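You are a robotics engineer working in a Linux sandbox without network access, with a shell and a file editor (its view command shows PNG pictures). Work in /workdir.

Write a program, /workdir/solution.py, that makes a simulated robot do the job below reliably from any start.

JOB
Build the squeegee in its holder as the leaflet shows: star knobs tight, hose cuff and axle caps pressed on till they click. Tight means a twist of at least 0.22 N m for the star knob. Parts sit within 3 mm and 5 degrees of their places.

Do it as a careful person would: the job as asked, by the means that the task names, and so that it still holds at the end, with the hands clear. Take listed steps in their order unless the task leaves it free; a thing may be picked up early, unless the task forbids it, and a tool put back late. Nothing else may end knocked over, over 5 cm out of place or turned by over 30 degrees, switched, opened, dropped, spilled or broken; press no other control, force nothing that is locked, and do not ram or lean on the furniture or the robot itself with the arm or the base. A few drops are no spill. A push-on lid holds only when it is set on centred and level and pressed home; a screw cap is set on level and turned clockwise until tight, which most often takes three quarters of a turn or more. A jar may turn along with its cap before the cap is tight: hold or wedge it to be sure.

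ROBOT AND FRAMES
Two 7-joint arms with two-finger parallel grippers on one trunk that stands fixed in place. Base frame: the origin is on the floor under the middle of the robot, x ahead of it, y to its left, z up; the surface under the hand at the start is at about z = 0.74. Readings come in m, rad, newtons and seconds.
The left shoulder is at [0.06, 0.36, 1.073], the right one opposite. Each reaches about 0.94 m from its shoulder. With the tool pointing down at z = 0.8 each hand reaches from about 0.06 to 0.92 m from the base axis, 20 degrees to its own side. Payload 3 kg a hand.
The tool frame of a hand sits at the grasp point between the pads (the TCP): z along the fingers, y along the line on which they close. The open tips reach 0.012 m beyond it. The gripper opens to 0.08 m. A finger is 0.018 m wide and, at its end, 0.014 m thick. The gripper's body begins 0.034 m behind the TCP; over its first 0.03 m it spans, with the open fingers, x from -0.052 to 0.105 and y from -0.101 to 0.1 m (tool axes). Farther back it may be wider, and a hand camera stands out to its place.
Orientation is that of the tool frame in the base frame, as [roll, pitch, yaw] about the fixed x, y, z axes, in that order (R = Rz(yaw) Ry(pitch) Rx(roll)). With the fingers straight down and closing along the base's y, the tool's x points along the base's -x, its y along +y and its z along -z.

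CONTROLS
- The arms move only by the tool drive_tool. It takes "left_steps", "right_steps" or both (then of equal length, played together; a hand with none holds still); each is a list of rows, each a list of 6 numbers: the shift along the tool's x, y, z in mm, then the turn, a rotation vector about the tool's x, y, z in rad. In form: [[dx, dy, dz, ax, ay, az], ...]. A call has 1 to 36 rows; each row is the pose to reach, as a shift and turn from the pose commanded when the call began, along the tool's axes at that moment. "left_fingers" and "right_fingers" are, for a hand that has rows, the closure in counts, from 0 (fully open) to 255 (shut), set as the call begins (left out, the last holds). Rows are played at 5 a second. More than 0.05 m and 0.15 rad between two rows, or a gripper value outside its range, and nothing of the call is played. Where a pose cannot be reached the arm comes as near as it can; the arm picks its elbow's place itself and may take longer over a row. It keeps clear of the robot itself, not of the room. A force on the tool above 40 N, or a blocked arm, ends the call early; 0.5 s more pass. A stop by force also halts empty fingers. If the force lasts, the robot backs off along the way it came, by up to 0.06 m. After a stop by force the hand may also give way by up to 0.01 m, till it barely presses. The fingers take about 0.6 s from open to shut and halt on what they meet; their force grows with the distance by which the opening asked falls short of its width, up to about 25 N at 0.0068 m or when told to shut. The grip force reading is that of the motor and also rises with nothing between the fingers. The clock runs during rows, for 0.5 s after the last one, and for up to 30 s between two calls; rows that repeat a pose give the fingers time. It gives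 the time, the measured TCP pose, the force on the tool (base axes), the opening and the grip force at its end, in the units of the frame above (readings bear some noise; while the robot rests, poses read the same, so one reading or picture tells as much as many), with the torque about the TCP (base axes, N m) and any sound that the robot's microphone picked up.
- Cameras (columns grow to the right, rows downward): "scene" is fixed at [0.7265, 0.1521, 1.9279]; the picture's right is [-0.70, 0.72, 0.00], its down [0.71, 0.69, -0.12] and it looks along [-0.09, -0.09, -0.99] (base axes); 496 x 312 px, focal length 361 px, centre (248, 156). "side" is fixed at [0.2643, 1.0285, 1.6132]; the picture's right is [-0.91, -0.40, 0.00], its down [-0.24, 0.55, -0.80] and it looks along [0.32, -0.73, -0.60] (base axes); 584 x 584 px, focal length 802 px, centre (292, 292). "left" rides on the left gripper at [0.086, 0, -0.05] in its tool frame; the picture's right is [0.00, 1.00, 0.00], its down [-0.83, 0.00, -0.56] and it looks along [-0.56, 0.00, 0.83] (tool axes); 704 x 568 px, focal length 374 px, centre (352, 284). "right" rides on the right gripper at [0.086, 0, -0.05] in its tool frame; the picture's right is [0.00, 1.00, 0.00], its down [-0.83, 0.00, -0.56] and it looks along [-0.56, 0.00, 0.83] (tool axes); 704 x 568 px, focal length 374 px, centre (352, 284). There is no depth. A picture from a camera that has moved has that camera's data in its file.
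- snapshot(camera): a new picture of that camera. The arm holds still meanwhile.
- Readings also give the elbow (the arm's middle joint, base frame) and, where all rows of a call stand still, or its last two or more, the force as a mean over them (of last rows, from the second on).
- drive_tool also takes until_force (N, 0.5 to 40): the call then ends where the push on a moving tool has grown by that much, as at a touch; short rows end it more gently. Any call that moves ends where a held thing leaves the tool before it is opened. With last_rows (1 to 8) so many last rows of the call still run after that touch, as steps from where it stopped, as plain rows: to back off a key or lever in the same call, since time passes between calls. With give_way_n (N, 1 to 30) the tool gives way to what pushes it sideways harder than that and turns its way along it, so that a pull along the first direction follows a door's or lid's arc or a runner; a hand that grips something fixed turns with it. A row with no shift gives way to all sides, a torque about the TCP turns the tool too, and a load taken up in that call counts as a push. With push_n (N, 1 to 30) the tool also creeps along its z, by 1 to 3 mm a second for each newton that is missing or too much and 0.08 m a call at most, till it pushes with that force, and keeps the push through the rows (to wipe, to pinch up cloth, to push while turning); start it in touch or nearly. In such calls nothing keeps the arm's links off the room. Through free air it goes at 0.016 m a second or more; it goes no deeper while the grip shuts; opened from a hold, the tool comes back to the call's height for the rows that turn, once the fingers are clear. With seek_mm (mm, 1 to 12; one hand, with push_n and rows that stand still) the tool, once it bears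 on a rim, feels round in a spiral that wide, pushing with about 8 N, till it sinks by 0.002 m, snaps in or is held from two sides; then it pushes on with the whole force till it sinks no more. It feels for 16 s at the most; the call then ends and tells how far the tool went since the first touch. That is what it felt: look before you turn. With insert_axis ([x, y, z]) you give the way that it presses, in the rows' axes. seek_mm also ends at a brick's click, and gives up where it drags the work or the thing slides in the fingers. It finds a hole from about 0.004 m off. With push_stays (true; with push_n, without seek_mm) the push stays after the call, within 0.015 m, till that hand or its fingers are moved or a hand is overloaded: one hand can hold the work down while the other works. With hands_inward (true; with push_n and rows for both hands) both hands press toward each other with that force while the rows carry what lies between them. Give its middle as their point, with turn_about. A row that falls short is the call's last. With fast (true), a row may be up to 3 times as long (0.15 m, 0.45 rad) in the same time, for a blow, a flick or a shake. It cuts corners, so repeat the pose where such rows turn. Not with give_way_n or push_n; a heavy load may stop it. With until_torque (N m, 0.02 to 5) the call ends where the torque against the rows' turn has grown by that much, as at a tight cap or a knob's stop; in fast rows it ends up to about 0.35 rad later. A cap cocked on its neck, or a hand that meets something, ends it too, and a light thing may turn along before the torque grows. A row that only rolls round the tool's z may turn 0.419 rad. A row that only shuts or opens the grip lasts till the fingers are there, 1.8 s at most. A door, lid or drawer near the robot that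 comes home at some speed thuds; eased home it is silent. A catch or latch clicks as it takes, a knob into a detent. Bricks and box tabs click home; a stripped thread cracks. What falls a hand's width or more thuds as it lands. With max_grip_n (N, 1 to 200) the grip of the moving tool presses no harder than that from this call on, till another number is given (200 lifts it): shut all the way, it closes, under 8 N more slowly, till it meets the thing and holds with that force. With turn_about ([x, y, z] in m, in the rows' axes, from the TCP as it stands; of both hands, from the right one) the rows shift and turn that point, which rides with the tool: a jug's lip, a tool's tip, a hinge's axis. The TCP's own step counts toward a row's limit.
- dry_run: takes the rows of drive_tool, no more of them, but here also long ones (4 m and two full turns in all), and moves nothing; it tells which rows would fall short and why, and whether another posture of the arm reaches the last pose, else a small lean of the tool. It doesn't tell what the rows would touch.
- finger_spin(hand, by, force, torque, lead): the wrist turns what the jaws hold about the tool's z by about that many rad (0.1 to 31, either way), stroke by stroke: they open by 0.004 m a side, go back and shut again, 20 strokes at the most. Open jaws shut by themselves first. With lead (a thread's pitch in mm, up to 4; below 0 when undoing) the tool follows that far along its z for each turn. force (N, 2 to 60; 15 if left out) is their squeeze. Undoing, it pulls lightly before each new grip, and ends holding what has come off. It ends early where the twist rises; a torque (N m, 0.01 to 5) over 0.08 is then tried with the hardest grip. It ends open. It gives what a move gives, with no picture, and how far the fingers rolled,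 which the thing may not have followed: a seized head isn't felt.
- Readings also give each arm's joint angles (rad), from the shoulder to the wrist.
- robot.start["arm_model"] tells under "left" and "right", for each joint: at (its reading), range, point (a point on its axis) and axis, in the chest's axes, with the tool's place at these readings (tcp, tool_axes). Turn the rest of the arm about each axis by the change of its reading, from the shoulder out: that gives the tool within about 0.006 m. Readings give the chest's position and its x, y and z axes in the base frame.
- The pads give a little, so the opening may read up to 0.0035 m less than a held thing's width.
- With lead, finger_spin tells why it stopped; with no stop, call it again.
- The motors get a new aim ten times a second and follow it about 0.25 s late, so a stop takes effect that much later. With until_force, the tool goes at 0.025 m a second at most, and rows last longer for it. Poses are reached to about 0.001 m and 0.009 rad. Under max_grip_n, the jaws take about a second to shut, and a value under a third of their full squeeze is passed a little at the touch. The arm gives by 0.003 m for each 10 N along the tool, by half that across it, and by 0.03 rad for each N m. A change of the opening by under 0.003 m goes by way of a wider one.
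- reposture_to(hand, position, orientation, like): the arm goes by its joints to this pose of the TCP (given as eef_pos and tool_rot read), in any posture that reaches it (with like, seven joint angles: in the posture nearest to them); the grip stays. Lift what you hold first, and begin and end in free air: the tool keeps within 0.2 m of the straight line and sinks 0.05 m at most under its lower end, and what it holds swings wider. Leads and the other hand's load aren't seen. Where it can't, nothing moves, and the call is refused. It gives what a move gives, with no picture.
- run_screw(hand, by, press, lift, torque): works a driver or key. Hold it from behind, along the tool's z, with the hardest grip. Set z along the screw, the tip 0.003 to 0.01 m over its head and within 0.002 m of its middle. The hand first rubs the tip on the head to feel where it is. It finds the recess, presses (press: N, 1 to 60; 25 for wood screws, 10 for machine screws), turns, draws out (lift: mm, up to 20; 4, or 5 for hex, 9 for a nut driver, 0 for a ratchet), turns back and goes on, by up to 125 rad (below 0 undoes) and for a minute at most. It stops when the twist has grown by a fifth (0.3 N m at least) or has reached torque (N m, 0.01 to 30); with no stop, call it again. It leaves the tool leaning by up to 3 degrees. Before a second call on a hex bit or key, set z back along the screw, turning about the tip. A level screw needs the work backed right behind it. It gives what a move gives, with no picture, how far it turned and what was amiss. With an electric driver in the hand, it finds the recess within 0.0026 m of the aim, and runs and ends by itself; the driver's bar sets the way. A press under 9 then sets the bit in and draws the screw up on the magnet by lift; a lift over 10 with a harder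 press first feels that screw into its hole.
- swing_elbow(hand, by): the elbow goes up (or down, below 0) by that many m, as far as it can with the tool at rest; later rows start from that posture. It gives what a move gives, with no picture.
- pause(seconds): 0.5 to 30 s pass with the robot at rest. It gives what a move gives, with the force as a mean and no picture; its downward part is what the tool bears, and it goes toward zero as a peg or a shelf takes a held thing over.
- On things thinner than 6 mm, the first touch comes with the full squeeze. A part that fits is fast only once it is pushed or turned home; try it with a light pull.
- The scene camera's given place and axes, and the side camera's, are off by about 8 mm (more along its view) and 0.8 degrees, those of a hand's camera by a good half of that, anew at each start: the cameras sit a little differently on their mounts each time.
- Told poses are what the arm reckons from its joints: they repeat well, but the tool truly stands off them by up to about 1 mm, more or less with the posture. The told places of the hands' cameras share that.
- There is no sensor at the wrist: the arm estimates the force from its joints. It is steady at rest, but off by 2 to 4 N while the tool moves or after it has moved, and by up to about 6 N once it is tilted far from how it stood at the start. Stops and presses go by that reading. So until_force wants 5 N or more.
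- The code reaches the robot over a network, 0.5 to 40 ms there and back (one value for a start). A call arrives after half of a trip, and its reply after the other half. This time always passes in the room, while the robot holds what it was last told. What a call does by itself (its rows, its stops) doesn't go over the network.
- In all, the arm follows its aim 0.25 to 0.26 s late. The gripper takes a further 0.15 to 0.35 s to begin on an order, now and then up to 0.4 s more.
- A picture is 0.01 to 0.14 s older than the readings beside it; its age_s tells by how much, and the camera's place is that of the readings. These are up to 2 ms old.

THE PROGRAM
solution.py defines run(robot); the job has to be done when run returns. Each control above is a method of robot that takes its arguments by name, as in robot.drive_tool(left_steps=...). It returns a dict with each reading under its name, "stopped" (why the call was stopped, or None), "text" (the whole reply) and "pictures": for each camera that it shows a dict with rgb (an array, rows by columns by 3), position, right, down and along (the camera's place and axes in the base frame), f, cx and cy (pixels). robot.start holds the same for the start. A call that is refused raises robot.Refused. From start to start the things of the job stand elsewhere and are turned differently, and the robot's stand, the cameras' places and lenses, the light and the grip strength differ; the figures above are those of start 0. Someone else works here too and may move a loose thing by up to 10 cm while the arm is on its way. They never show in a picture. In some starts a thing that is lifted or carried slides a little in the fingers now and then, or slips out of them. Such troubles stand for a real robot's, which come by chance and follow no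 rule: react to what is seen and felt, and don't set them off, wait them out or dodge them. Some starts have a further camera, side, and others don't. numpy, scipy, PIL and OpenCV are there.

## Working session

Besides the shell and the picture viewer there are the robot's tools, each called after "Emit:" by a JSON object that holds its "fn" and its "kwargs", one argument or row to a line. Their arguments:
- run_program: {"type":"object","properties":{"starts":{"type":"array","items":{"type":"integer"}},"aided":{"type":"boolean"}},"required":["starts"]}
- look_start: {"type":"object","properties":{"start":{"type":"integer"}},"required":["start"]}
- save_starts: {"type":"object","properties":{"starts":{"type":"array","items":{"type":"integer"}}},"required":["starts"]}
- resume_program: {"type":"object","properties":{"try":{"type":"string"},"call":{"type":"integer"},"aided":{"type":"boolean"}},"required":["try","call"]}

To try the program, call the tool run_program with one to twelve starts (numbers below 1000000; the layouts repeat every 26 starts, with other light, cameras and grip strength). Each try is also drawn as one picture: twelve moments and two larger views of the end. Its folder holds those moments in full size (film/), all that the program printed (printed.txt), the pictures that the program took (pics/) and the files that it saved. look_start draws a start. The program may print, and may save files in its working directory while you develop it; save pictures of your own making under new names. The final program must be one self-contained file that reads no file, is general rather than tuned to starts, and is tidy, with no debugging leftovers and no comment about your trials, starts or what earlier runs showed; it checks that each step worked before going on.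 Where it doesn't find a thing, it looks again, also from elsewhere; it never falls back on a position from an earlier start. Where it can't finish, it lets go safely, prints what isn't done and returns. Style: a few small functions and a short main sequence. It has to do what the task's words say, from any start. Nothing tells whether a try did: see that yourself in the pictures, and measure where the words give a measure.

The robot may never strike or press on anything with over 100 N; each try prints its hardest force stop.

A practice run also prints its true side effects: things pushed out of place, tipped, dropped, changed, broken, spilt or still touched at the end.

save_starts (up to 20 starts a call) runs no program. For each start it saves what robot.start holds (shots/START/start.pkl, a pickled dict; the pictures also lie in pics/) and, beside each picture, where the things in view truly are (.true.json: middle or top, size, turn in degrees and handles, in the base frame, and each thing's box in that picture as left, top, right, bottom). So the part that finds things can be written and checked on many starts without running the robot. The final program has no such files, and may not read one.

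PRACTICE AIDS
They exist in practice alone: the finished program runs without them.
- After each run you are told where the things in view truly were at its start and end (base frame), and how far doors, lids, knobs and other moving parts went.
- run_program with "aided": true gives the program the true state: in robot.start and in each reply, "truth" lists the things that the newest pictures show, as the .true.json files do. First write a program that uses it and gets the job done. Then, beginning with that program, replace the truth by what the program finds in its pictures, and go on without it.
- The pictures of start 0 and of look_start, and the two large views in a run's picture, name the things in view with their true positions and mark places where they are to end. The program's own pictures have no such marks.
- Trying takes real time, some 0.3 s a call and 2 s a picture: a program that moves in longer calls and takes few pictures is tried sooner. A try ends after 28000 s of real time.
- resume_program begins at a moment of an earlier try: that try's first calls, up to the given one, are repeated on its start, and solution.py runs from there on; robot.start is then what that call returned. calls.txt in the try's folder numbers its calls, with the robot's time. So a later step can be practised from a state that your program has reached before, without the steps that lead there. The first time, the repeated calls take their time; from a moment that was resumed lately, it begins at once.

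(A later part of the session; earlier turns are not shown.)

```bash
cd /workdir && cat src/30_vision.py src/40_survey.py
```

```text
# ---------------------------------------------------------------- seeing

BENCH = np.array([135.0, 163.0, 188.0], np.float32)
# Edges of a finger pad's outline: both ends (mm from the pad's face) and the normal in the picture.
PAD_EDGES = [((7.3, 1, 9.8), (7.3, 7, 9.8), (0, -1)),
             ((-8.75, 1, -6.3), (-8.75, 7, -6.3), (0, 1)),
             ((-8.75, 0, -5.5), (-8.75, 0, 0), (-0.94, 0.33)),
             ((-8.6, 0, 8.2), (-6, 0, 11.2), (-1, 0))]


def sample(image, pixels):
    pixels = pixels.astype(np.float32)
    return cv2.remap(image, pixels[..., 0], pixels[..., 1], cv2.INTER_LINEAR,
                     borderMode=cv2.BORDER_REPLICATE)


def hues(rgb):
    light = np.log(rgb + 4)
    return light[..., [0, 2]] - light[..., 1:2]


def bench_gain(picture):
    """Gains of R, G and B that give the bench its usual colour in this camera."""
    view = View(picture)
    patch, seen = view.from_above(cv2.blur(view.rgb, (5, 5)), TABLE, (0.76, picture["position"][1]), (0.16, 0.3), 0.008)
    hue = hues(patch[seen]) @ [1, 1j]
    commonest = max(hue[::5], key=lambda value: np.sum(abs(hue - value) < 0.03))
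    return BENCH / np.percentile(patch[seen][abs(hue - commonest) < 0.04], 65, axis=0)


def finger_pieces(width):
    """Convex pieces of both fingers in the tool frame."""
    tip = [(x, y, z) for x in (-0.0095, 0.0095) for y in (0, 0.0135) for z in (-0.006, 0.012)]
    shank = [(x, y, z) for x in (-0.0105, 0.0105)
             for y, z in ((0.008, -0.006), (0.0135, -0.006), (0.027, -0.022), (0.01, -0.036), (0.027, -0.036))]
    return [(np.array(piece) + [0, width / 2, 0]) * [1, side, 1] for piece in (tip, shank) for side in (-1, 1)]


class View:
    """A picture with its camera; that of a hand is white balanced and knows what is hidden."""

    def __init__(self, picture, hand=None):
        self.rgb = picture["rgb"].astype(np.float32)
        self.told = shift(*picture["position"])
        axes = np.array([picture["right"], picture["down"], picture["along"]]).T
        self.told[:3, :3] = Rotation.from_matrix(axes).as_matrix()
        self.focal, self.centre = picture["f"], np.array([picture["cx"], picture["cy"]]) - 0.5
        self.mount = hand.mount if hand else np.zeros(6)
        self.floor = TABLE      # the height at which loose parts are looked for
        self.open = np.pad(np.ones(np.subtract(self.rgb.shape[:2], 6), np.uint8), 3)
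        if hand:
            self.tcp = hand.pose
            self.rgb *= hand.gain
            self.expose()
            self.hide(finger_pieces(hand.width), self.tcp, 3 if hand.mount.any() else 25)

    def expose(self):
        coarse = cv2.blur(self.rgb, (5, 5))[::5, ::5]
        bench = coarse[np.linalg.norm(hues(coarse) - hues(BENCH), axis=-1) < 0.05]
        if len(bench) > 300:
            self.rgb *= BENCH[1] / np.percentile(bench[:, 1], 65)

    @property
    def camera(self):
        return self.told @ twist(self.mount)

    def project(self, points, camera=None):
        local = apply(inv(self.camera if camera is None else camera), points)
        return local[..., :2] / np.maximum(local[..., 2:], 0.01) * self.focal + self.centre

    def ground(self, pixel, z):
        """The point at height z that is seen at this pixel."""
        camera = self.camera
        ray = camera[:3, :3] @ np.r_[(np.asarray(pixel) - self.centre) / self.focal, 1]
        return camera[:3, 3] + ray * (z - camera[2, 3]) / min(ray[2], -1e-6)

    def shows(self, pixels):
        return sample(self.open, pixels[None])[0] > 0

    def hulls(self, pieces, pose):
        """The outline in the picture of each piece, as its corners and their pixels."""
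        pixels = np.split(self.project(apply(pose, np.vstack(pieces))), np.cumsum([len(p) for p in pieces]))
        for corners, spots in zip(pieces, pixels):
            order = cv2.convexHull(spots.astype(np.float32), returnPoints=False)[:, 0]
            yield corners[order], spots[order]

    def paint(self, pieces, pose):
        mask = np.zeros_like(self.open)
        for _, spots in self.hulls(pieces, pose):
            cv2.fillConvexPoly(mask, np.round(spots * 16).astype(np.int32), 1, shift=4)
        return mask

    def hide(self, pieces, pose, margin=4):
        self.open[cv2.dilate(self.paint(pieces, pose), np.ones((2 * margin + 1,) * 2)) > 0] = 0

    def channel(self, weights):
        return cv2.GaussianBlur(self.rgb @ np.float32(weights), (0, 0), 0.8)

    def coloured(self, kind):
        """Mask of the pixels that have the colour of this kind of part."""
        rgb = cv2.GaussianBlur(self.rgb, (0, 0), 0.8)
        light, hue, wanted = rgb.mean(axis=-1), hues(rgb) @ [1, 1j], complex(*kind.hue)
        if abs(wanted) < 0.2:
            near = abs(hue - wanted) < kind.hue_spread
        else:
            near = (abs(hue) > 0.55 * abs(wanted)) & (abs(np.angle(hue / wanted)) < kind.hue_spread)
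        return (near & (light > kind.brightness[0]) & (light < kind.brightness[1])).astype(np.uint8) & self.open

    def from_above(self, image, z, middle, half, step):
        """The image laid on the plane at height z (rows along x), and where it is seen."""
        x, y = (m + np.arange(-round(h / step), round(h / step) + 1) * step for m, h in zip(middle, half))
        pixels = self.project(np.stack(np.broadcast_arrays(x[:, None], y[None], z), axis=-1))
        return sample(image, pixels), sample(self.open, pixels) > 0


def find_edges(image, pixels, normals, reach):
    """The steepest fall of the image along each normal: its offset in pixels and its steepness."""
    offsets = np.arange(-reach - 1, reach + 1.1, 0.5)
    lines = pixels[:, None] + offsets[:, None] * normals[:, None]
    along = (normals[:, ::-1] * [1, -1])[:, None]
    profile = sum(sample(image, lines + k * along) for k in (-1, 0, 1)) / 3
    fall, offsets = profile[:, :-2] - profile[:, 2:], offsets[1:-1]
    best = np.argmax((fall * np.exp(-0.5 * (offsets / reach) ** 2))[:, 1:-1], axis=1) + 1
    before, peak, after = (fall[np.arange(len(best)), best + k] for k in (-1, 0, 1))
    nudge = (before - after) / np.minimum(before - 2 * peak + after, -1e-6) / 4
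    return offsets[best] + np.clip(nudge, -0.5, 0.5), np.where(peak >= np.maximum(before, after), peak, 0)


def image_normals(view, pose, points, outward):
    """Normals in the picture of level edges with these outward directions."""
    pixels = view.project(apply(pose, points))
    along = view.project(apply(pose, points + 1e-4 * np.cross(outward, [0, 0, 1]))) - pixels
    out = view.project(apply(pose, points + 1e-4 * outward)) - pixels
    normals = along[:, ::-1] * [1, -1] / np.linalg.norm(along, axis=1, keepdims=True)
    return normals * np.sign(np.sum(normals * out, axis=1, keepdims=True))


def outline(view, kind, pose):
    """Points on the visible outline of a part, with their outward normals in the picture."""
    corners, spots = zip(*view.hulls(kind.pieces, pose))
    start, end = np.vstack(corners), np.vstack([np.roll(c, -1, axis=0) for c in corners])
    sides = np.vstack([np.roll(s, -1, axis=0) - s for s in spots])
    lengths = np.linalg.norm(sides, axis=1) + 1e-9
    counts = np.clip(np.ceil(lengths / 5), 1, 12).astype(int)
    index = np.repeat(np.arange(len(counts)), counts)
    share = (np.arange(len(index)) - (np.cumsum(counts) - counts)[index] + 0.5) / counts[index]
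    points = start[index] + share[:, None] * (end - start)[index]
    normals = (sides[:, ::-1] * [1, -1] / lengths[:, None])[index]
    pixels = view.project(apply(pose, points))
    outer = sample(view.paint(kind.pieces, pose) * 255, (pixels + 1.6 * normals)[None])[0] < 100
    points, normals = points[outer], normals[outer]
    for x, y, z, radius in kind.rims:
        rim = ring(radius, z) + [x, y, 0]
        points = np.vstack([points, rim])
        normals = np.vstack([normals, image_normals(view, pose, rim, -ring(1, 0))])
    return points, normals


def slot_edges(view, pose):
    """Points on the edges of the body's slots and pin holes, with normals toward the dark side."""
    points, outward = [], []
    y, across = np.linspace(-0.168, 0.168, 70), np.linspace(-0.0018, 0.0018, 6)
    for slot in SLOTS:
        for side in (-1, 1):
            points += [np.c_[sag(y) + slot + side * SLOT_HALF_WIDTH, y, 0 * y],
                       np.c_[sag(SLOT_END) + slot + across, side * SLOT_END + 0 * across, 0 * across]]
            outward += [-side * np.c_[1 + 0 * y, -y / ARC, 0 * y], np.tile([0, -side, 0], (len(across), 1))]
    points = np.vstack(points + [apply(on_arc(y), ring(PIN_RADIUS, 0, 20)) for y in PINS])
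    outward = np.vstack(outward + [-ring(1, 0, 20) for _ in PINS])
    behind = sample(view.paint(POST_PIECES, pose) * 255, view.project(apply(pose, points))[None])[0] > 0
    return points[~behind], image_normals(view, pose, points[~behind], outward[~behind])


def match_edges(view, image, kind, pose, reach):
    """Model points, their normals, the pixels where edges were found, and which count."""
    points, normals = slot_edges(view, pose) if kind is BODY else outline(view, kind, pose)
    pixels = view.project(apply(pose, points))
    shown = view.shows(pixels)
    if shown.sum() < 12:
        raise Setback("a part is out of sight")
    points, normals, pixels = points[shown], normals[shown], pixels[shown]
    offsets, steepness = find_edges(image, pixels, normals, reach)
    return points, normals, pixels + offsets[:, None] * normals, steepness > max(4, 0.15 * np.percentile(steepness, 80))


def fit(view, kind, pose, spread, frame=None, reaches=(8, 4, 2)):
    """Fits a pose to the edges in a view; spread says how free it is along the frame's axes.

    Returns the pose and the share of the outline that lies on an edge of the picture.
    """
    image = view.channel(kind.contrast)
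    frame = pose if frame is None else frame
    spread, local, step = np.array(spread), inv(frame) @ pose, np.zeros(6)
    for reach in reaches:
        points, normals, found, clear = match_edges(view, image, kind, pose, reach)

        def misses(trial):
            spots = view.project(apply(frame @ twist(trial * spread) @ local, points))
            return np.sum((spots - found) * normals, axis=1)

        slopes = np.array([misses(step + d) - misses(step - d) for d in 1e-3 * np.eye(6)]).T / 2e-3
        for _ in range(4):
            miss = misses(step)
            weighted = slopes.T * clear / (1 + (miss / (0.25 * reach + 0.2)) ** 2)
            step = step - np.linalg.solve(weighted @ slopes + np.eye(6), weighted @ miss + step)
        pose = frame @ twist(step * spread) @ local
    return pose, np.mean(clear & (abs(misses(step)) < 1.3))


def match_arc(view, image, z, bands):
    """The pose on the plane at z where the image is high along bands of (x, half width, half length, value)."""
    step, middle, half = 0.002, np.array([0.74, 0.0]), np.array([0.34, 0.65])
    plan, seen = view.from_above(image, z, middle, half, step)
    plan[~seen] = np.median(plan[seen])
    grid = np.stack(np.meshgrid(np.arange(-70, 71), np.arange(-125, 126), [0], indexing="ij"), axis=-1)[:, :, 0] * step
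    best = (-np.inf, None)
    for yaw in np.arange(-0.4, 0.41, 0.02):
        x, y, _ = apply(turn(z=-yaw), grid).transpose(2, 0, 1)
        pattern = np.zeros(x.shape, np.float32)
        for offset, half_width, half_length, value in bands:
            pattern[(abs(x - sag(y) - offset) < half_width) & (abs(y) < half_length)] = value
        pattern[pattern < 0] *= pattern[pattern > 0].sum() / -pattern[pattern < 0].sum()
        scores = cv2.filter2D(plan, -1, pattern / pattern[pattern > 0].sum(), borderType=cv2.BORDER_REPLICATE)
        cell = np.unravel_index(np.argmax(scores), scores.shape)
        if scores[cell] > best[0]:
            best = (scores[cell], shift(*(middle - half + np.array(cell) * step), z) @ turn(z=yaw))
    return best[1]


LEVEL = (0.02, 0.02, 0.0003, 0, 0, 0.2)     # spread of a part that stands on the bench


def find_body(view, z=TABLE + PLATE, tilt=0.01):
    bands = [(0, 0.042, 0.24, -1), (0, 0.03, 0.222, 1), *((slot, 0.003, SLOT_END, -4) for slot in SLOTS)]
    guess = match_arc(view, view.channel(WHITE), z, bands)
    guesses = [slid(guess, by) for by in np.arange(-0.03, 0.031, 0.005)]
    fits = [fit(view, BODY, pose, (0.02, 0.02, 0.01, tilt, tilt, 0.1), reaches=(6, 4, 3, 2)) for pose in guesses]
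    return max(fits, key=lambda result: result[1])


def pad_edges(views, width):
    """Points on the outline of both finger pads (tool frame), their normals, and where they are seen."""
    image = -np.mean([view.channel((1 / 3,) * 3) for view in views], axis=0)
    shifts = np.stack(np.meshgrid(np.arange(-45, 46), np.arange(-45, 46)), axis=-1).reshape(-1, 1, 2)
    results = []
    for side in (-1, 1):
        points = np.vstack([np.linspace(a, b, 8) for a, b, _ in PAD_EDGES]) / 1000
        points = (points + [0, width / 2, 0]) * [1, side, 1]
        normals = np.repeat([normal for _, _, normal in PAD_EDGES], 8, axis=0) * [side, 1]
        trials = views[0].project(apply(views[0].tcp, points)) + shifts
        falls = sample(image, trials - 1.5 * normals) - sample(image, trials + 1.5 * normals)
        pixels = trials[np.argmax(np.minimum(falls, 30).sum(axis=1))]
        offsets, steepness = find_edges(image, pixels, normals, 2)
        results.append((points, normals, pixels + offsets[:, None] * normals, steepness > 4))
    return [np.concatenate(pair) for pair in zip(*results)]


def calibrate(hand, views):
    """Finds the camera's true mount and the body's pose from the slots and the finger pads."""
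    fits = [find_body(view) for view in views]
    sightings = [(view, match_edges(view, view.channel(BODY.contrast), BODY, pose, 2))
                 for view, (pose, support) in zip(views, fits) if support > 0.4]
    if len(sightings) < 3:
        raise Setback("the body was not seen clearly")
    pads = pad_edges(views, hand.width)
    rough = max(fits, key=lambda result: result[1])[0]
    rough = shift(*rough[:2, 3], TABLE + PLATE) @ turn(z=heading(rough))
    spread = np.r_[[0.005] * 3, [0.008] * 3, 0.02, 0.02, 0.001, 1e-5, 1e-5, 0.05,
                   ([0.0004] * 3 + [0.001] * 3) * len(sightings)]

    def gaps(view, mount, pose, edges):
        points, normals, found, clear = edges
        spots = view.project(apply(pose, points), view.told @ twist(mount))
        return np.sum((spots - found) * normals, axis=1)[clear]

    def misses(trial):
        mount, offset, *errors = (trial * spread).reshape(-1, 6)
        slots = [0.4 * gaps(view, mount, rough @ twist(offset) @ twist(error), edges)
                 for (view, edges), error in zip(sightings, errors)]
        return np.concatenate([trial, gaps(views[0], mount, views[0].tcp, pads), *slots])

    solution = least_squares(misses, np.zeros(len(spread)), loss="soft_l1").x * spread
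    hand.mount, hand.body = solution[:6], rough @ twist(solution[6:12])


def match_ends(view, kind, pose):
    """Slides a long part along its arc to where it best covers its colour."""
    votes = 2.0 * view.coloured(kind) - view.open
    return max((slid(pose, by) for by in sorted(np.arange(-0.04, 0.041, 0.002), key=abs)),
               key=lambda trial: np.sum(votes * view.paint(kind.pieces, trial)))


def measure(view, kind, guess, spread=LEVEL, alone=True):
    """Fits a part near the guess, and scores it from 0 to 1 by its edges and by its colour, which it may have alone."""
    colour, best = view.coloured(kind), Part(kind, guess)
    frame = shift(*best.middle[:3, 3]) if kind in ROUND else guess
    for angle in (0, 0.42, -0.42) if kind is KNOB else (0,):
        try:
            pose, support = fit(view, kind, guess @ turn(z=angle), spread, frame)
        except Setback:
            continue
        shape = view.paint(kind.pieces, pose)
        near, far = (cv2.dilate(shape, np.ones((size, size))) for size in (7, 17))
        fill, spill = (np.sum(colour & area) / max(np.sum(view.open & area), 30) for area in (shape, far - near))
        score = support * min(fill / kind.fill, 1) * max(1 - 2 * spill * alone, 0)
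        if score > best.score:
            best = Part(kind, pose, score)
    return best


def is_inverted(view, part):
    """Whether the end that a standing part turns up shows the hole of its foot."""
    light, kind = view.channel((1 / 3,) * 3), part.kind
    mouth = view.project(apply(part.pose, ring(kind.mouth, kind.height * (part.tilt < 1))))
    whole = light[view.paint(kind.pieces, part.pose) > 0]
    return view.shows(mouth).all() and np.median(sample(light, mouth[None])) < 0.58 * np.percentile(whole, 80)


def is_reversed(view, cuff):
    """Whether a lying cuff has the grooves of its foot at the end that was taken for its top."""
    heights = np.arange(0.004, 0.0151, 0.001)
    lines = [[apply(cuff.pose, (0, y, z)) + [0, 0, CUFF.radius] for y in (-0.003, 0, 0.003) for z in end]
             for end in (heights, CUFF.height - heights)]
    light = sample(view.channel((1 / 3,) * 3), view.project(lines)).reshape(2, 3, -1).mean(axis=1)
    foot, top = np.median(abs(np.diff(light, 2)), axis=1)
    return top > foot


def remeasure(view, part):
    """Measures a part that rests on the bench, upright or not."""
    if 0.5 < part.tilt < 3:
        part = measure(view, part.kind, part.pose, (*LEVEL[:3], 0.08, 0.08, 0.2))
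        wrong_way = part.kind is CUFF and is_reversed(view, part)
    else:
        part = measure(view, part.kind, part.pose)
        wrong_way = part.score and part.kind.mouth is not None and is_inverted(view, part) != part.fallen
    return replace(part, score=part.score / 3) if wrong_way else part


def toppled(view, part):
    """The part in the pose of a fallen one, if that fits better. Only a whole, steep view can tell."""
    kind, found = part.kind, [part]
    ray = view.camera[:3, 3] - part.middle[:3, 3]
    if np.linalg.norm(ray[:2]) > 0.6 * ray[2] or not view.shows(view.project(apply(part.middle, ring(kind.radius, 0)))).all():
        return part
    votes = 2.0 * view.coloured(kind) - view.open
    for tilt in kind.tilts:
        rest = kind.resting(tilt)
        place = view.ground(view.project(part.middle[:3, 3]), view.floor + Part(kind, rest).middle[2, 3])
        guesses = [shift(*place[:2], view.floor) @ turn(z=yaw) @ rest
                   for yaw in np.arange(12 if tilt < 3 else 1) * np.pi / 6]
        guesses.sort(key=lambda guess: -np.sum(votes * view.paint(kind.pieces, guess)))
        found += [remeasure(view, Part(kind, guess)) for guess in guesses[:4]]
    return max(found, key=lambda found: found.score * (found is part or found.score > 0.5))


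def spot(view, kind):
    """What may be parts of this kind that stand on the floor of this view."""
    colour = view.coloured(kind).astype(np.float32)
    if kind not in ROUND:
        width = kind.grip_width / 2
        guess = match_arc(view, colour, TABLE + 0.9 * kind.height, [(0, width + 0.01, 0.19, -1), (0, width, 0.17, 1)])
        guesses = [match_ends(view, kind, measure(view, kind, at_height(guess, TABLE)).pose)]
    else:
        step, middle, half = 0.002, np.array([0.77, 0.0]), np.array([0.26, 0.76])
        plan, _ = view.from_above(colour, view.floor + 0.7 * kind.height, middle, half, step)
        size = round(kind.radius / step / 0.9) | 1
        scores = cv2.GaussianBlur(plan, (0, 0), 0.7 * size) - cv2.GaussianBlur(plan, (0, 0), 1.6 * size)
        peaks = np.argwhere((scores > 0.07) & (scores == cv2.dilate(scores, np.ones((2 * size + 1,) * 2))))
        guesses = [shift(*(middle - half + peak * step), view.floor) for peak in peaks]
    return [remeasure(view, Part(kind, guess)) for guess in guesses]


# ---------------------------------------------------------------- finding things

class Job:
    """The two hands, the parts that lie loose on the bench and those that are built in."""

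    def __init__(self, robot):
        readings = dict(robot.start)
        self.hands = [Hand(robot, name, readings) for name in ("left", "right")]
        self.loose = []
        self.body = np.eye(4)   # the body's pose, from its place in the holder
        self.built = []         # poses from that place too
        self.leaflet = []       # convex pieces
        self.missed = None      # where the part now in work was last seen
        self.tried = []         # the poses in which it could not be gripped

    def use(self, hand):
        """Takes the other hand out of the way, and untwists this one."""
        for other in self.hands:
            if other is not hand or hand.twisted:
                other.park()
        return hand

    def beside_body(self):
        """The hand on whose side the body stands."""
        return self.use(self.hands[0 if self.hands[0].body[1, 3] > -0.02 else 1])

    def structure(self, hand):
        """The pieces and poses of the holder, the body and all that is built in."""
        return [(HOLDER, hand.body), (BODY.pieces, hand.body @ self.body),
                *((part.kind.pieces, hand.body @ part.pose) for part in self.built)]

    def look_at_bench(self, hand, floor=TABLE):
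        """A view for loose parts on the bench or on the cover, with the rest left out."""
        view = hand.look()
        view.floor = floor
        if floor > TABLE:
            view.open &= view.paint(swept(0.19, [(45, 18), (45, 60)]), hand.body)
        for pieces, pose in self.structure(hand):
            above = [piece for piece in pieces if apply(pose, piece)[:, 2].max() > floor + 0.003]
            if above:
                view.hide(above, pose)
        return view

    def notice(self, view, kinds):
        """Brings the list of loose parts up to date with a view."""
        found = [part for kind in kinds for part in spot(view, kind)]
        found += [remeasure(view, part) for part in self.loose if part.kind in kinds]
        plain, seen = [part for part in found if part.score > 0.45], []
        found += [toppled(view, part) for part in found
                  if part.kind.tilts and part.score > 0.02 and not any(same(part, other) for other in plain)]
        for part in sorted(found, key=lambda part: -part.score):
            if part.score > 0.35 and not any(same(part, other) for other in seen):
                seen.append(part)
        for part in seen:
            rivals = [other for other in self.loose if same(part, other)]
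            if all(other.score < part.score + 0.2 * (other.kind is part.kind) for other in rivals):
                self.loose = [other for other in self.loose if other not in rivals] + [part]


def same(part, other):
    if part.kind in ROUND and other.kind in ROUND:
        return distance(part.middle, other.middle) < 0.7 * (part.kind.radius + other.kind.radius)
    return part.kind is other.kind


def overlook(hand, spot, span):
    """The tool pose from which the camera looks down at a spot from this far away."""
    pose = tool((0, 0, 0), hand.side * (max(hand.side * hand.bearing(spot) - 0.15, 0) - np.pi), 0.4)
    sight = apply(pose, [0.086, 0, -0.05]) + span * apply(pose, [-0.38, 0, 0.925])
    return within_reach(hand, shift(*(np.asarray(spot) - sight)) @ pose)


def within_reach(hand, pose):
    for _ in range(60):
        if not hand.reaches(pose):
            pose = shift(*0.01 * (hand.shoulder - pose[:3, 3]) * [1, 1, 0]) @ pose
    return pose


def learn_body(hand):
    """Looks at the body from several sides to calibrate the hand's camera."""
    side = hand.side
    hand.travel(overlook(hand, (0.8, side * 0.08, TABLE + PLATE), 0.3), width=0.08)
    views = [hand.look()]
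    body, _ = find_body(views[0])
    for y, yaw, lean, height in ((0.05, 0, -0.3, 0.12), (0.12, np.pi / 2, 0, 0.1), (0.12, np.pi, 0.45, 0.085)):
        hand.go(within_reach(hand, tool(apply(body, [-0.02, side * y, height]), -side * yaw, lean)), settle=3)
        views.append(hand.look())
    calibrate(hand, views)


def leaflet_pieces(view, body):
    """Steps that rise from the foot of the leaflet, if it is seen behind the body."""
    step, middle, half = 0.005, body[:2, 3] + [0.22, 0], np.array([0.16, 0.4])
    plan, seen = view.from_above(cv2.blur(view.rgb, (3, 3)), TABLE, middle, half, step)
    other = np.uint8(seen & (np.linalg.norm(hues(plan) - hues(BENCH), axis=-1) > 0.13))
    patches = cv2.findContours(other, cv2.RETR_EXTERNAL, cv2.CHAIN_APPROX_SIMPLE)[0]
    feet = [middle - half + patch[:, 0, ::-1] * step for patch in patches if np.ptp(patch[:, 0, 0]) * step > 0.12]
    return [np.c_[foot + [back - step, 0], np.full(len(foot), TABLE + 0.02 + 2.7 * back)]
            for foot in feet for back in np.arange(0, 0.08, 0.008)]


def scan(job, hand, x, y, span, floor=TABLE):
    """Looks down at a place and notes the small parts there."""
    job.use(hand).travel(overlook(hand, (x, y, floor), span), width=0.08)
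    view = job.look_at_bench(hand, floor)
    job.notice(view, ROUND)
    return view


def survey(job):
    for hand in job.hands[::-1]:
        learn_body(job.use(hand))
        for x, y, span in ((0.02, 0.13, 0.36), (0, 0.45, 0.36), (-0.13, 0.33, 0.33)):
            job.leaflet += leaflet_pieces(scan(job, hand, *apply(hand.body, (x, hand.side * y, 0))[:2], span), hand.body)
    find_round(job, ROUND)
    find_arc(job, job.beside_body(), PLAIN)


def find_round(job, kinds):
    """The loose parts of these kinds; looks all over the bench and the cover while some are missing."""
    def known():
        return [part for part in job.loose if part.kind in kinds]

    wanted = sum(kind in kinds for _, kind, _ in STEPS[len(job.built):])
    places = [(x, y, 0.28, TABLE) for x in (-0.11, 0.07) for y in (0.3, 0.06, 0.52)]
    places += [(0.01, y, 0.2, COVER_TOP) for y in (0.04, 0.12) if len(job.built) >= len(ARCS)]
    for (x, y, span, floor), side in product(places, (1, -1)):
        if len(known()) < wanted:
            place = apply(job.hands[0].body, (x, side * y, 0))
            scan(job, job.hands[int(place[1] < 0)], *place[:2], span, floor)
    if not known():
        raise Setback(f"no {kinds[0].name} was found")
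    return known()


def find_arc(job, hand, kind):
    """Looks for a strip or the cover, from more than one place if need be."""
    for x, y, span in ((-0.125, 0.0, 0.34), (-0.07, 0.12, 0.4), (-0.15, -0.1, 0.4)):
        place = apply(hand.body, (x, hand.side * y, -PLATE))
        hand.travel(overlook(hand, place, span), width=0.08)
        job.loose = [part for part in job.loose if part.kind in ROUND]
        job.notice(job.look_at_bench(hand), ARCS[ARCS.index(kind):] + ROUND)
        for part in job.loose:
            if part.kind is kind:
                return part
    raise Setback(f"the {kind.name} was not found")
```

```bash
cd /workdir && cat src/45_plan.py src/48_check.py src/50_arcs.py
```

```text
# ---------------------------------------------------------------- choosing a grip

# Ways to get round a part: play of the fingers, length of a level slide in, cost.
WAYS_IN = [(0.016, 0, 0), (0.008, 0, 0.3), (0.005, 0, 0.9), (0.014, 0.04, 1.0), (0.008, 0.04, 1.3), (0.005, 0.04, 1.9)]
DROPS = {KNOB: [0], SEAL: [0.037], CUFF: [0], CAP: [0]}     # how high over its seat a part may be let go


class Relief:
    """The height of a set of convex pieces over the whole bench, on a grid of 1 mm."""

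    CORNER, SIZE = np.array([0.35, -0.85]), np.array([800, 1700])

    def __init__(self, pieces):
        self.tops = {0: np.full(self.SIZE, TABLE, np.float32)}
        for corners in sorted(pieces, key=lambda corners: corners[:, 2].max()):
            cv2.fillConvexPoly(self.tops[0], cv2.convexHull(np.column_stack(self.cells(corners)[::-1])),
                               corners[:, 2].max())

    def cells(self, points):
        return tuple(np.clip((points[:, :2] - self.CORNER) * 1000 + 0.5, 0, self.SIZE - 1).astype(np.int32).T)

    def rise(self, points, margin):
        """How far the points have to rise to be over all that is within the margin, in mm."""
        if margin not in self.tops:
            shape = cv2.MORPH_ELLIPSE if margin < 7 else cv2.MORPH_RECT
            self.tops[margin] = cv2.dilate(self.tops[0], cv2.getStructuringElement(shape, (2 * margin + 1,) * 2))
        return np.max(self.tops[margin][self.cells(points)] - points[:, 2], initial=-1)

    def crowding(self, points):
        """What it costs to bring the points down this near to things."""
        costs = ((5, 0), (3, 0.3), (2, 0.8), (1, 1.6))
        return next((cost for margin, cost in costs if self.rise(points, margin) < -0.001), np.inf)

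    def by_room(self, moves, points):
        """The moves that give the points ample room on the bench, and then the others by their room."""
        room = cv2.distanceTransform(np.uint8(self.tops[0] < TABLE + 0.001), cv2.DIST_L2, 5)
        return sorted(moves, key=lambda move: -min(room[self.cells(apply(move, points))].min(), 55))


def obstacles(job, hand, but=None, below=np.inf):
    """The relief of all that stands on the bench; what begins above a height is left out."""
    placed = job.structure(hand) + [(part.kind.pieces, part.pose) for part in job.loose if part is not but]
    pieces = [apply(pose, piece) for pieces, pose in placed for piece in pieces]
    return Relief([piece for piece in pieces if piece[:, 2].min() < below] + job.leaflet)


@cache
def hand_points(opening):
    """Points on the lower part of a hand, in the tool frame."""
    a = opening * 500
    slabs = [(-9, 9, a, a + 13.5, z) for z in (12, 8, 4, 0, -3, -6)]
    slabs += [(-10, 10, a + 8, a + min(8.5 - 0.84 * z, 27), z) for z in (-10, -14, -18, -22, -26, -30)]
    slabs += [(-x, x, 0, 101, z) for x, z in ((16, -34), (17.5, -39), (19, -44), (20.5, -50), (21, -58), (22, -68))]
    slabs += [(-23, 23, 0, 40, -58), (-28, 28, 0, 40, -68), (-52, -30, 0, 16, -44), (30, 72, 0, 8, -60), (72, 105, 0, 20, -47)]
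    return np.array([(x, side * y, z) for x0, x1, y0, y1, z in slabs for side in (-1, 1)
                     for x in np.linspace(x0, x1, 6) for y in np.linspace(y0, y1, int((y1 - y0) / 4) + 2)]) / 1000


@cache
def yaws(count):
    return np.array([turn(z=yaw) for yaw in (np.arange(count) / count - 0.25) * 2 * np.pi])


def hold_at(lean, point, height):
    """A hold is the tool's pose in a part's frame; this one has a point of the tool on the part's axis."""
    return tool((0, 0, height), 0, lean) @ shift(*-np.array(point))


def firm_holds(kind):
    """Holds with the middle of the pads, each with its cost."""
    return [(hold_at(lean, (0, y, 0.003), kind.grip_height + 0.009 * (np.cos(lean) + np.sin(lean))), lean)
            for lean in np.arange(0.1, 0.91, 0.1) for y in {kind.wall, -kind.wall}]


def tip_holds(kind):
    """Holds on a part's very top with the tips of the pads. They do to get it out of a tight place."""
    holds = [(hold_at(lean, (x, y, 0.011), kind.grip_top - 0.0035), 2.2 + 60 * abs(x))
             for x in (0, -0.004, -0.0075) for lean in np.arange(0.12, 0.93, 0.04) for y in {kind.wall, -kind.wall}]
    return [(hold, cost) for hold, cost in holds if apply(hold, (-0.009, 0, 0.012))[2] > 0.0018]


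def fallen_holds(kind):
    """Holds on the widest band of a part, from all sides but those where it would meet the palm."""
    heights = np.unique(np.clip(kind.widest.mean() + np.array([-0.003, 0, 0.003]), *kind.widest))
    holds = [(hold_at(lean, (0, 0, depth), height), 100 * depth)
             for depth, height, lean in product((0.003, 0.007, 0.0095), heights, np.arange(-3.1, 3.2, 0.1))]
    return [(hold, cost) for hold, cost in holds if apply(inv(hold), np.vstack(kind.pieces))[:, 2].min() > -0.03]


def backed(pose, by):
    """A leaning tool pose, drawn back level."""
    return shift(*-by * pose[:2, 2] / np.linalg.norm(pose[:2, 2])) @ pose


@dataclass
class Stance:
    """A way to have the fingers round a part."""
    cost: float = np.inf
    pose: np.ndarray = None
    opening: float = 0.0
    slide: float = 0.0      # the level way in, to a part under the body's edge
    drop: float = 0.0
    stroke: float = 0.0     # how far a knob is turned with one grip


@dataclass
class Plan:
    cost: float = np.inf
    hand: Hand = None
    hold: np.ndarray = None
    pick: Stance = None
    put: Stance = None


class Planner:
    """Chooses how one hand picks a loose part up and sets it down, on the body or on the bench."""

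    def __init__(self, job, hand, part, seat):
        self.hand, self.part, self.seat, self.tried = hand, part, seat, job.tried
        self.relief, self.floor = obstacles(job, hand, part), obstacles(job, hand, part, below=TABLE + 0.02)
        self.places = free_places(job, part, self.relief) if seat is None else [hand.body @ seat]
        self.spare = 0.0025 if seat is None else 0.006
        self.width = 2 * part.kind.radius if part.fallen else part.kind.grip_width
        self.crown = ring(part.kind.radius - 0.003, part.corners[:, 2].max()) + np.r_[part.middle[:2, 3], 0]

    def holds(self):
        return firm_holds(self.part.kind) + (tip_holds(self.part.kind) if self.seat is None else [])

    def round_about(self, place, hold, count):
        """The hold at so many turns round a part, the cheapest with the camera on the far side."""
        poses = [pose for pose in place @ yaws(count) @ hold if abs(pose[2, 1]) < 0.07 and pose[2, 2] < -0.55]
        costs = [0.3 * (1 - np.cos(heading(pose) - self.hand.bearing(place[:3, 3]))) for pose in poses]
        return sorted(zip(poses, costs), key=lambda way: way[1])

    def way_in(self, pose, opening, slide):
        """What it costs to bring the hand to a pose, to shut it, and to take the part out the same way."""
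        points = np.vstack([apply(pose, hand_points(opening)), apply(pose, hand_points(self.width)), self.crown])
        back = (backed(pose, slide) - pose)[:3, 3]
        cost = self.relief.crowding(points + back)
        if slide and cost < np.inf:
            points = np.vstack([points + share * back for share in np.arange(0, 1, 0.15)])
            low = points[:, 2] < TABLE + PLATE - PLATE_THICKNESS - 0.002
            cost = max(cost, self.floor.crowding(points[low]), self.relief.crowding(points[~low]))
        return cost

    def grips(self, hold):
        return self.round_about(self.part.pose, hold, 10 if self.part.kind is KNOB and self.seat is not None else 48)

    def pick(self, hold, budget):
        best, ways = Stance(budget), WAYS_IN[:3] if self.part.kind.wall else WAYS_IN
        for (play, slide, extra), (pose, cost) in product(ways, self.grips(hold)):
            opening = self.width + play + 0.006 * self.part.fallen
            cost += extra + sum(abs(pose - other).max() < 0.15 for other in self.tried)
            if cost < best.cost and self.hand.reaches(pose, at_height(pose, TRAVEL), spare=self.spare):
                cost += self.way_in(pose, opening, slide)
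                if cost < best.cost:
                    best = Stance(cost, pose, opening, slide)
        return best

    def put(self, hold, budget):
        kind, best, seated = self.part.kind, Stance(budget), self.seat is not None
        drops = DROPS.get(kind, [0, 0.004, 0.008, 0.012]) if seated else [0]
        strokes = [LOBE, LOBE / 2] if seated and kind is KNOB else [0]
        for place, drop, stroke in product(self.places, drops, strokes):
            for pose, cost in self.round_about(raised(place, drop), hold, 96 if stroke else 24):
                cost += 60 * (drop - drops[0]) + (stroke < strokes[0])
                if cost > best.cost - 0.01:
                    break
                poses = [place @ turn(z=-angle) @ inv(place) @ pose for angle in np.arange(0, stroke + 0.1, LOBE / 4)]
                if self.hand.reaches(*poses, at_height(pose, TRAVEL)):
                    points = hand_points(kind.grip_width + 0.006)
                    cost += self.relief.crowding(np.vstack([apply(pose, points) for pose in poses]))
                    if cost < best.cost:
                        best = Stance(cost, poses[0], drop=drop, stroke=stroke)
        return best


class Righter(Planner):
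    """Plans to set a fallen part down as nearly upright as one grip allows."""

    def holds(self):
        return fallen_holds(self.part.kind) if self.seat is None else []

    def grips(self, hold):
        """The fingers may also come askew, and turn the part into line as they shut."""
        middle = shift(*self.part.middle[:3, 3])
        return [(pose, cost + 5 * abs(skew)) for skew in ((0,) if self.part.tilt > 3 else (0, 0.45, -0.45))
                for pose, cost in self.round_about(middle @ turn(z=skew) @ inv(middle) @ self.part.pose, hold, 48)]

    def put(self, hold, budget):
        best, points = Stance(budget), hand_points(round(self.width + 0.008, 3))
        corners = apply(inv(hold), np.vstack(self.part.kind.pieces))
        for lean in np.arange(-0.5, 0.91, 0.1):
            leaning = tool((0, 0, 0), 0, lean)
            foot = apply(leaning, corners)[:, 2].min()
            drop = max(foot - apply(leaning, points)[:, 2].min() + 0.003, 0)
            least = 5 * Part(self.part.kind, leaning @ inv(hold)).tilt + 100 * drop
            for place, yaw in product(self.places, (np.pi, 0)) if least < best.cost else ():
                pose = raised(place, drop - foot) @ turn(z=self.hand.bearing(place[:3, 3]) + yaw) @ leaning
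                if self.hand.reaches(pose, at_height(pose, TRAVEL)):
                    cost = least + self.relief.crowding(apply(pose, np.vstack([points, corners + [0, 0, -0.003]])))
                    if cost < best.cost:
                        best = Stance(cost, pose)
        return best


def plan_carry(job, hands, part, seat=None):
    """The cheapest way to carry a part to a seat or, with none given, to a free place on the bench."""
    best = Plan()
    for hand in hands:
        if np.linalg.norm(part.pose[:2, 3] - hand.shoulder[:2]) > 0.92:
            continue
        planner = (Righter if part.fallen else Planner)(job, hand, part, seat)
        for hold, cost in planner.holds():
            if cost < best.cost and (pick := planner.pick(hold, best.cost - cost)).pose is not None:
                put = planner.put(hold, best.cost - cost - pick.cost)
                if put.pose is not None:
                    best = Plan(cost + pick.cost + put.cost, hand, hold, pick, put)
    return best


def plan_rake(job, hand, part):
    """The first and last pose in which shut fingers draw a part toward the robot."""
    before, after, points = obstacles(job, hand), obstacles(job, hand, part), hand_points(0.0)
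    ways = [(np.inf, None)]
    for lean, aside, length in product((-0.1, -0.2, -0.3, -0.4), (0, 0.004, -0.004, 0.007, -0.007), (0.06, 0.04)):
        behind = shift(*part.middle[:2, 3] + [part.kind.radius + 0.008, aside], part.floor)
        poses = [shift(-x) @ behind @ hold_at(lean, (0.009, 0, 0.012), 0.0025) for x in np.linspace(0, length, 7)]
        if hand.reaches(poses[0], at_height(poses[0], TRAVEL)):
            cost = max(before.crowding(apply(poses[0], points)), *(after.crowding(apply(pose, points)) for pose in poses))
            ways.append((cost + 50 * abs(aside) - 10 * length, poses[::6]))
    cost, poses = min(ways, key=lambda way: way[0])
    if cost == np.inf:
        raise Setback(f"the hands can't get at a {part.kind.name}")
    return poses


def free_places(job, part, relief):
    """The emptiest places where both hands reach or, while the long parts lie there, to the side."""
    x, y = job.hands[0].body[:2, 3]
    if len(job.built) < len(ARCS):
        ys = y + np.sign(part.pose[1, 3] - y) * np.arange(0.33, 0.52, 0.03)
        places = [shift(x - back, y, TABLE) for back in (0.12, 0.09, 0.15, 0.06, 0.18) for y in ys]
    else:
        places = [shift(x - back, y, TABLE) for back in (0.15, 0.13, 0.17) for y in (0, 0.03, -0.03, 0.06, -0.06, 0.1, -0.1)]
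    return relief.by_room(places, np.zeros((1, 3)))[:4]


# ---------------------------------------------------------------- checking

def in_fingers(hand, view, kind, held, spread, most=0.045):
    """Measures how a part sits in the fingers; one that has slid or turned too far is not used as it is."""
    expected = hand.pose @ held
    pose, support = fit(view, HUB if kind is WHEEL else kind, expected, spread, hand.pose, (8, 4, 2) if kind in ROUND else (24, 16, 8, 4, 2))
    view.hide(kind.pieces, pose)
    sunk = abs(pose[2, 3] - expected[2, 3]) if kind in ROUND else 0
    if kind in ROUND:       # its height is known better than the picture tells
        seen, due = (apply(p, [0, 0, kind.height / 2]) for p in (pose, expected))
        pose = shift(*(view.ground(view.project(seen), due[2]) - seen)) @ pose
    slip = untwist(inv(hand.pose) @ pose @ inv(held))
    if support < 0.35 or sunk > 0.0055 or np.linalg.norm(slip[:3]) > 0.0035 or np.linalg.norm(slip[3:]) > most:
        raise Setback(f"the {kind.name} has slid in the fingers")
    return inv(hand.pose) @ pose


def on_body(view, hand, kind, seat, spread):
    """Measures a part at its seat, leaving out the post that stands up through it."""
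    for y, radius, top in POSTS:
        rim = seat[2, 3] + kind.height
        if kind in ROUND and kind not in (KNOB, CAP) and abs(y - seat[1, 3]) < 0.01 and rim < top:
            view.hide([np.vstack([ring(radius, rim), ring(radius, top + 0.008 * (y == 0))])], hand.body @ on_arc(y), 2)
    return measure(view, SHOWING.get(kind, kind), hand.body @ seat, spread, alone=False)


def is_seated(hand, kind, seat):
    spread = (0.001, 0.001, 0.005, 0.02, 0.02, 0.2) if kind in ROUND else (0.001, 0.002, 0.02, 0.1, 0.02, 0.004)
    part = on_body(hand.look(), hand, kind, seat, spread)
    off = untwist(inv(hand.body @ seat) @ part.pose)
    slack = 0.006 if kind is GRID else 0.0035
    return part.score > 0.25 and off[2] < slack and abs(off[3]) < (0.08 if kind in ROUND else 0.03)


def leave_seated(hand, kind, seat, play):
    """Lets go and looks; a part that is not home is taken up again."""
    pose, source = hand.aim, hand.source
    hand.let_go(play)
    if not is_seated(hand, kind, seat):
        hand.feel(pose)
        hand.take(kind)
        hand.source = source
        raise Setback(f"the {kind.name} did not go home")


# ---------------------------------------------------------------- carrying and setting down

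def carry(job, hand, kind, held, *goals):
    """Carries a part by way of the goals, no higher than the things on the way ask for."""
    relief = obstacles(job, hand)
    points = np.vstack([hand_points(round(hand.width, 3)), apply(held, np.vstack(kind.pieces))])
    poses = [hand.aim, *hand.path([at_height(goal, hand.aim[2, 3]) for goal in goals], 0.022)]
    needs = [relief.rise(apply(pose, points), 25) + 0.009 for pose in poses[1:]]
    rises = np.maximum.accumulate(np.maximum(needs + [goals[-1][2, 3] - hand.aim[2, 3]], 0.032))
    hand.go(*map(raised, poses, rises), goals[-1], pace=0.03)


def lower(hand, kind, goal, slack):
    """Lowers the held part to within the slack of its goal, feeling for the hole where it bears."""
    def there():
        return hand.pose[2, 3] < goal[2, 3] + slack or hand.clicked

    for _ in range(3):
        hand.feel(at_height(hand.aim, goal[2, 3]), pace=0.002)
        if there() or not hand.seek():
            break
    if not there():
        raise Setback(f"the {kind.name} did not go on")


# ---------------------------------------------------------------- the strips and the cover

OVER_NECK = NECK_TOP + 0.012


def arc_grip(hand, y, z, depth, lean=0.0, roll=0.0):
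    """The tool's pose in an arc's frame, closing across it with the camera toward its end."""
    y *= hand.side
    return (on_arc(y, z) @ turn(z=-np.arcsin(y / ARC)) @ turn(y=-roll)
            @ tool((0, 0, 0), -hand.side * np.pi / 2, lean) @ shift(z=-depth))


def pick_arc(job, hand, part, grip, opening, squeeze=None):
    """Looks at a long part from close by and grips it. Returns how it is held."""
    hand.travel(within_reach(hand, part.pose @ arc_grip(hand, 0.098, part.kind.height + 0.07, 0)), width=0.08)
    view = job.look_at_bench(hand)
    job.loose.remove(part)
    part = measure(view, part.kind, match_ends(view, part.kind, measure(view, part.kind, part.pose).pose))
    if part.score < 0.35:
        raise Setback(f"the {part.kind.name} is not where it was")
    hand.go(raised(part.pose @ grip, 0.07), raised(part.pose @ grip, 0.025), width=opening)
    if hand.feel(part.pose @ grip):
        raise Setback(f"the fingers struck the {part.kind.name}")
    hand.take(part.kind, squeeze)
    return inv(hand.pose) @ part.pose


def drag_strip(job, hand, strip, wanted):
    """Drags a strip to where the wanted grip is free and in reach, by whatever spot the fingers fit round."""
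    relief = obstacles(job, hand, strip)
    grips = [arc_grip(hand, y, 0.0445, 0.008) for y in sorted(np.linspace(-0.174, 0.174, 31), key=abs)]
    grip = min(grips, key=lambda grip: relief.crowding(apply(strip.pose @ grip, hand_points(0.018))))
    back = np.clip(hand.body[0, 3] - 0.232 - strip.pose[0, 3], -0.04, 0)
    moves = [shift(x, y) for x in np.arange(back, 0.061, 0.01) for y in (0, 0.03, -0.03)]
    moves = [move for move in moves if hand.reaches(move @ strip.pose @ wanted)] or moves
    move = relief.by_room(moves, apply(strip.pose, np.vstack(STRIP)))[0]
    pick_arc(job, hand, strip, grip, 0.018)
    hand.go(move @ raised(hand.aim, 0.001), pace=0.01)
    hand.let_go()


def enter_slot(job, hand, kind, seat, held, short):
    """Lowers the held strip into its slot, one end first, till it is this short of its seat."""
    nose_down = turn(x=-0.03 * hand.side)
    for aside in (0, -0.0015, 0.0015):
        over = raised(hand.body @ seat @ nose_down @ inv(held), 0.068)
        hand.travel(over, height=over[2, 3] + 0.04 * (seat[0, 3] > 0), pace=0.025)
        view = hand.look()
        held = in_fingers(hand, view, kind, held, (0.005, 0.0004, 0.003, 0.04, 0.05, 0.008), most=0.2)
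        for part in job.built:
            view.hide(SHOWING[part.kind].pieces, hand.body @ part.pose)
        body, support = fit(view, BODY, hand.body, (0.001, 0.001, 0.0003, 0, 0, 0.004), reaches=(4, 2))
        place = (body if support > 0.35 else hand.body) @ seat @ shift(aside)
        hand.trim(raised(place @ nose_down @ inv(held), 0.048))
        goal = place @ inv(held)
        hand.feel(raised(hand.aim, -0.018), raised(goal, 0.02), raised(goal, short), pace=0.003)
        if hand.pose[2, 3] < goal[2, 3] + 0.028:
            return
    raise Setback(f"the {kind.name} did not enter its slot")


def fit_strip(job, kind, seat):
    """Sets a strip into its slot. A far slot needs a slanting grip."""
    hand = job.beside_body()
    grip, opening, short, squeeze = arc_grip(hand, 0.098, 0.0445, 0.008), 0.022, 0.001, None
    if not hand.reaches(hand.body @ seat @ grip):
        grip, opening, short, squeeze = arc_grip(hand, 0.098, 0.0445, 0.0092, roll=0.7), 0.028, 0.016, 12
    strip = find_arc(job, hand, kind)
    crowded = obstacles(job, hand, strip).crowding(apply(strip.pose @ grip, hand_points(opening))) == np.inf
    if crowded or not hand.reaches(strip.pose @ grip):
        drag_strip(job, hand, strip, grip)
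        strip = find_arc(job, hand, kind)
    enter_slot(job, hand, kind, seat, pick_arc(job, hand, strip, grip, opening, squeeze), short)
    leave_seated(hand, kind, seat, 0.008)


def draw_cover(hand, cover):
    """Draws the cover clear of the body with one finger in its middle hole."""
    pose = tool(cover.pose[:3, 3] + [0, 0, 0.0045], 0, -0.2, hand.side * 0.12) @ shift(0, hand.side * 0.0468, -0.012)
    hand.travel(raised(pose, 0.02), width=0.08)
    if not hand.feel(pose):
        hand.feel(shift(hand.body[0, 3] - 0.155 - cover.pose[0, 3]) @ pose, force=20, pace=0.005)
    hand.go(raised(hand.aim, 0.03), settle=0)


def fit_cover(job, kind, seat):
    """Lowers the cover over the neck. Over a far body it is held tilted and slides the last bit."""
    hand = job.beside_body()
    cover = find_arc(job, hand, kind)
    if cover.pose[0, 3] > hand.body[0, 3] - 0.138:
        draw_cover(hand, cover)
        cover = find_arc(job, hand, kind)
    if cover.pose[0, 3] > hand.body[0, 3] - 0.138:
        raise Setback("the cover lies too near the body")
    grips = [arc_grip(hand, 0, 0.0015 + 0.009 * (np.cos(lean) - np.sin(lean)), 0.003, lean)
             for lean in (0, -0.12, -0.24, -0.35)]
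    ways = [(raised(hand.body @ seat, 0 if tilt < 0.07 else 0.025) @ turn(y=-tilt), grip)
            for tilt in np.arange(0, 0.6, 0.02) for grip in grips]
    goal, grip = next((way for way in ways if hand.reaches(way[0] @ way[1])), ways[-1])
    held = pick_arc(job, hand, cover, grip, 0.075)
    carry(job, hand, kind, held, at_height(goal, TABLE + PLATE + OVER_NECK) @ inv(held))
    held = in_fingers(hand, hand.look(), kind, held, (0.0005, 0.0004, 0.001, 0.03, 0.1, 0.008))
    hand.trim(at_height(goal, TABLE + PLATE + NECK_TOP + 0.006) @ inv(held))
    lower(hand, kind, goal @ inv(held), 0.004)
    leave_seated(hand, kind, seat, 0.015)
```

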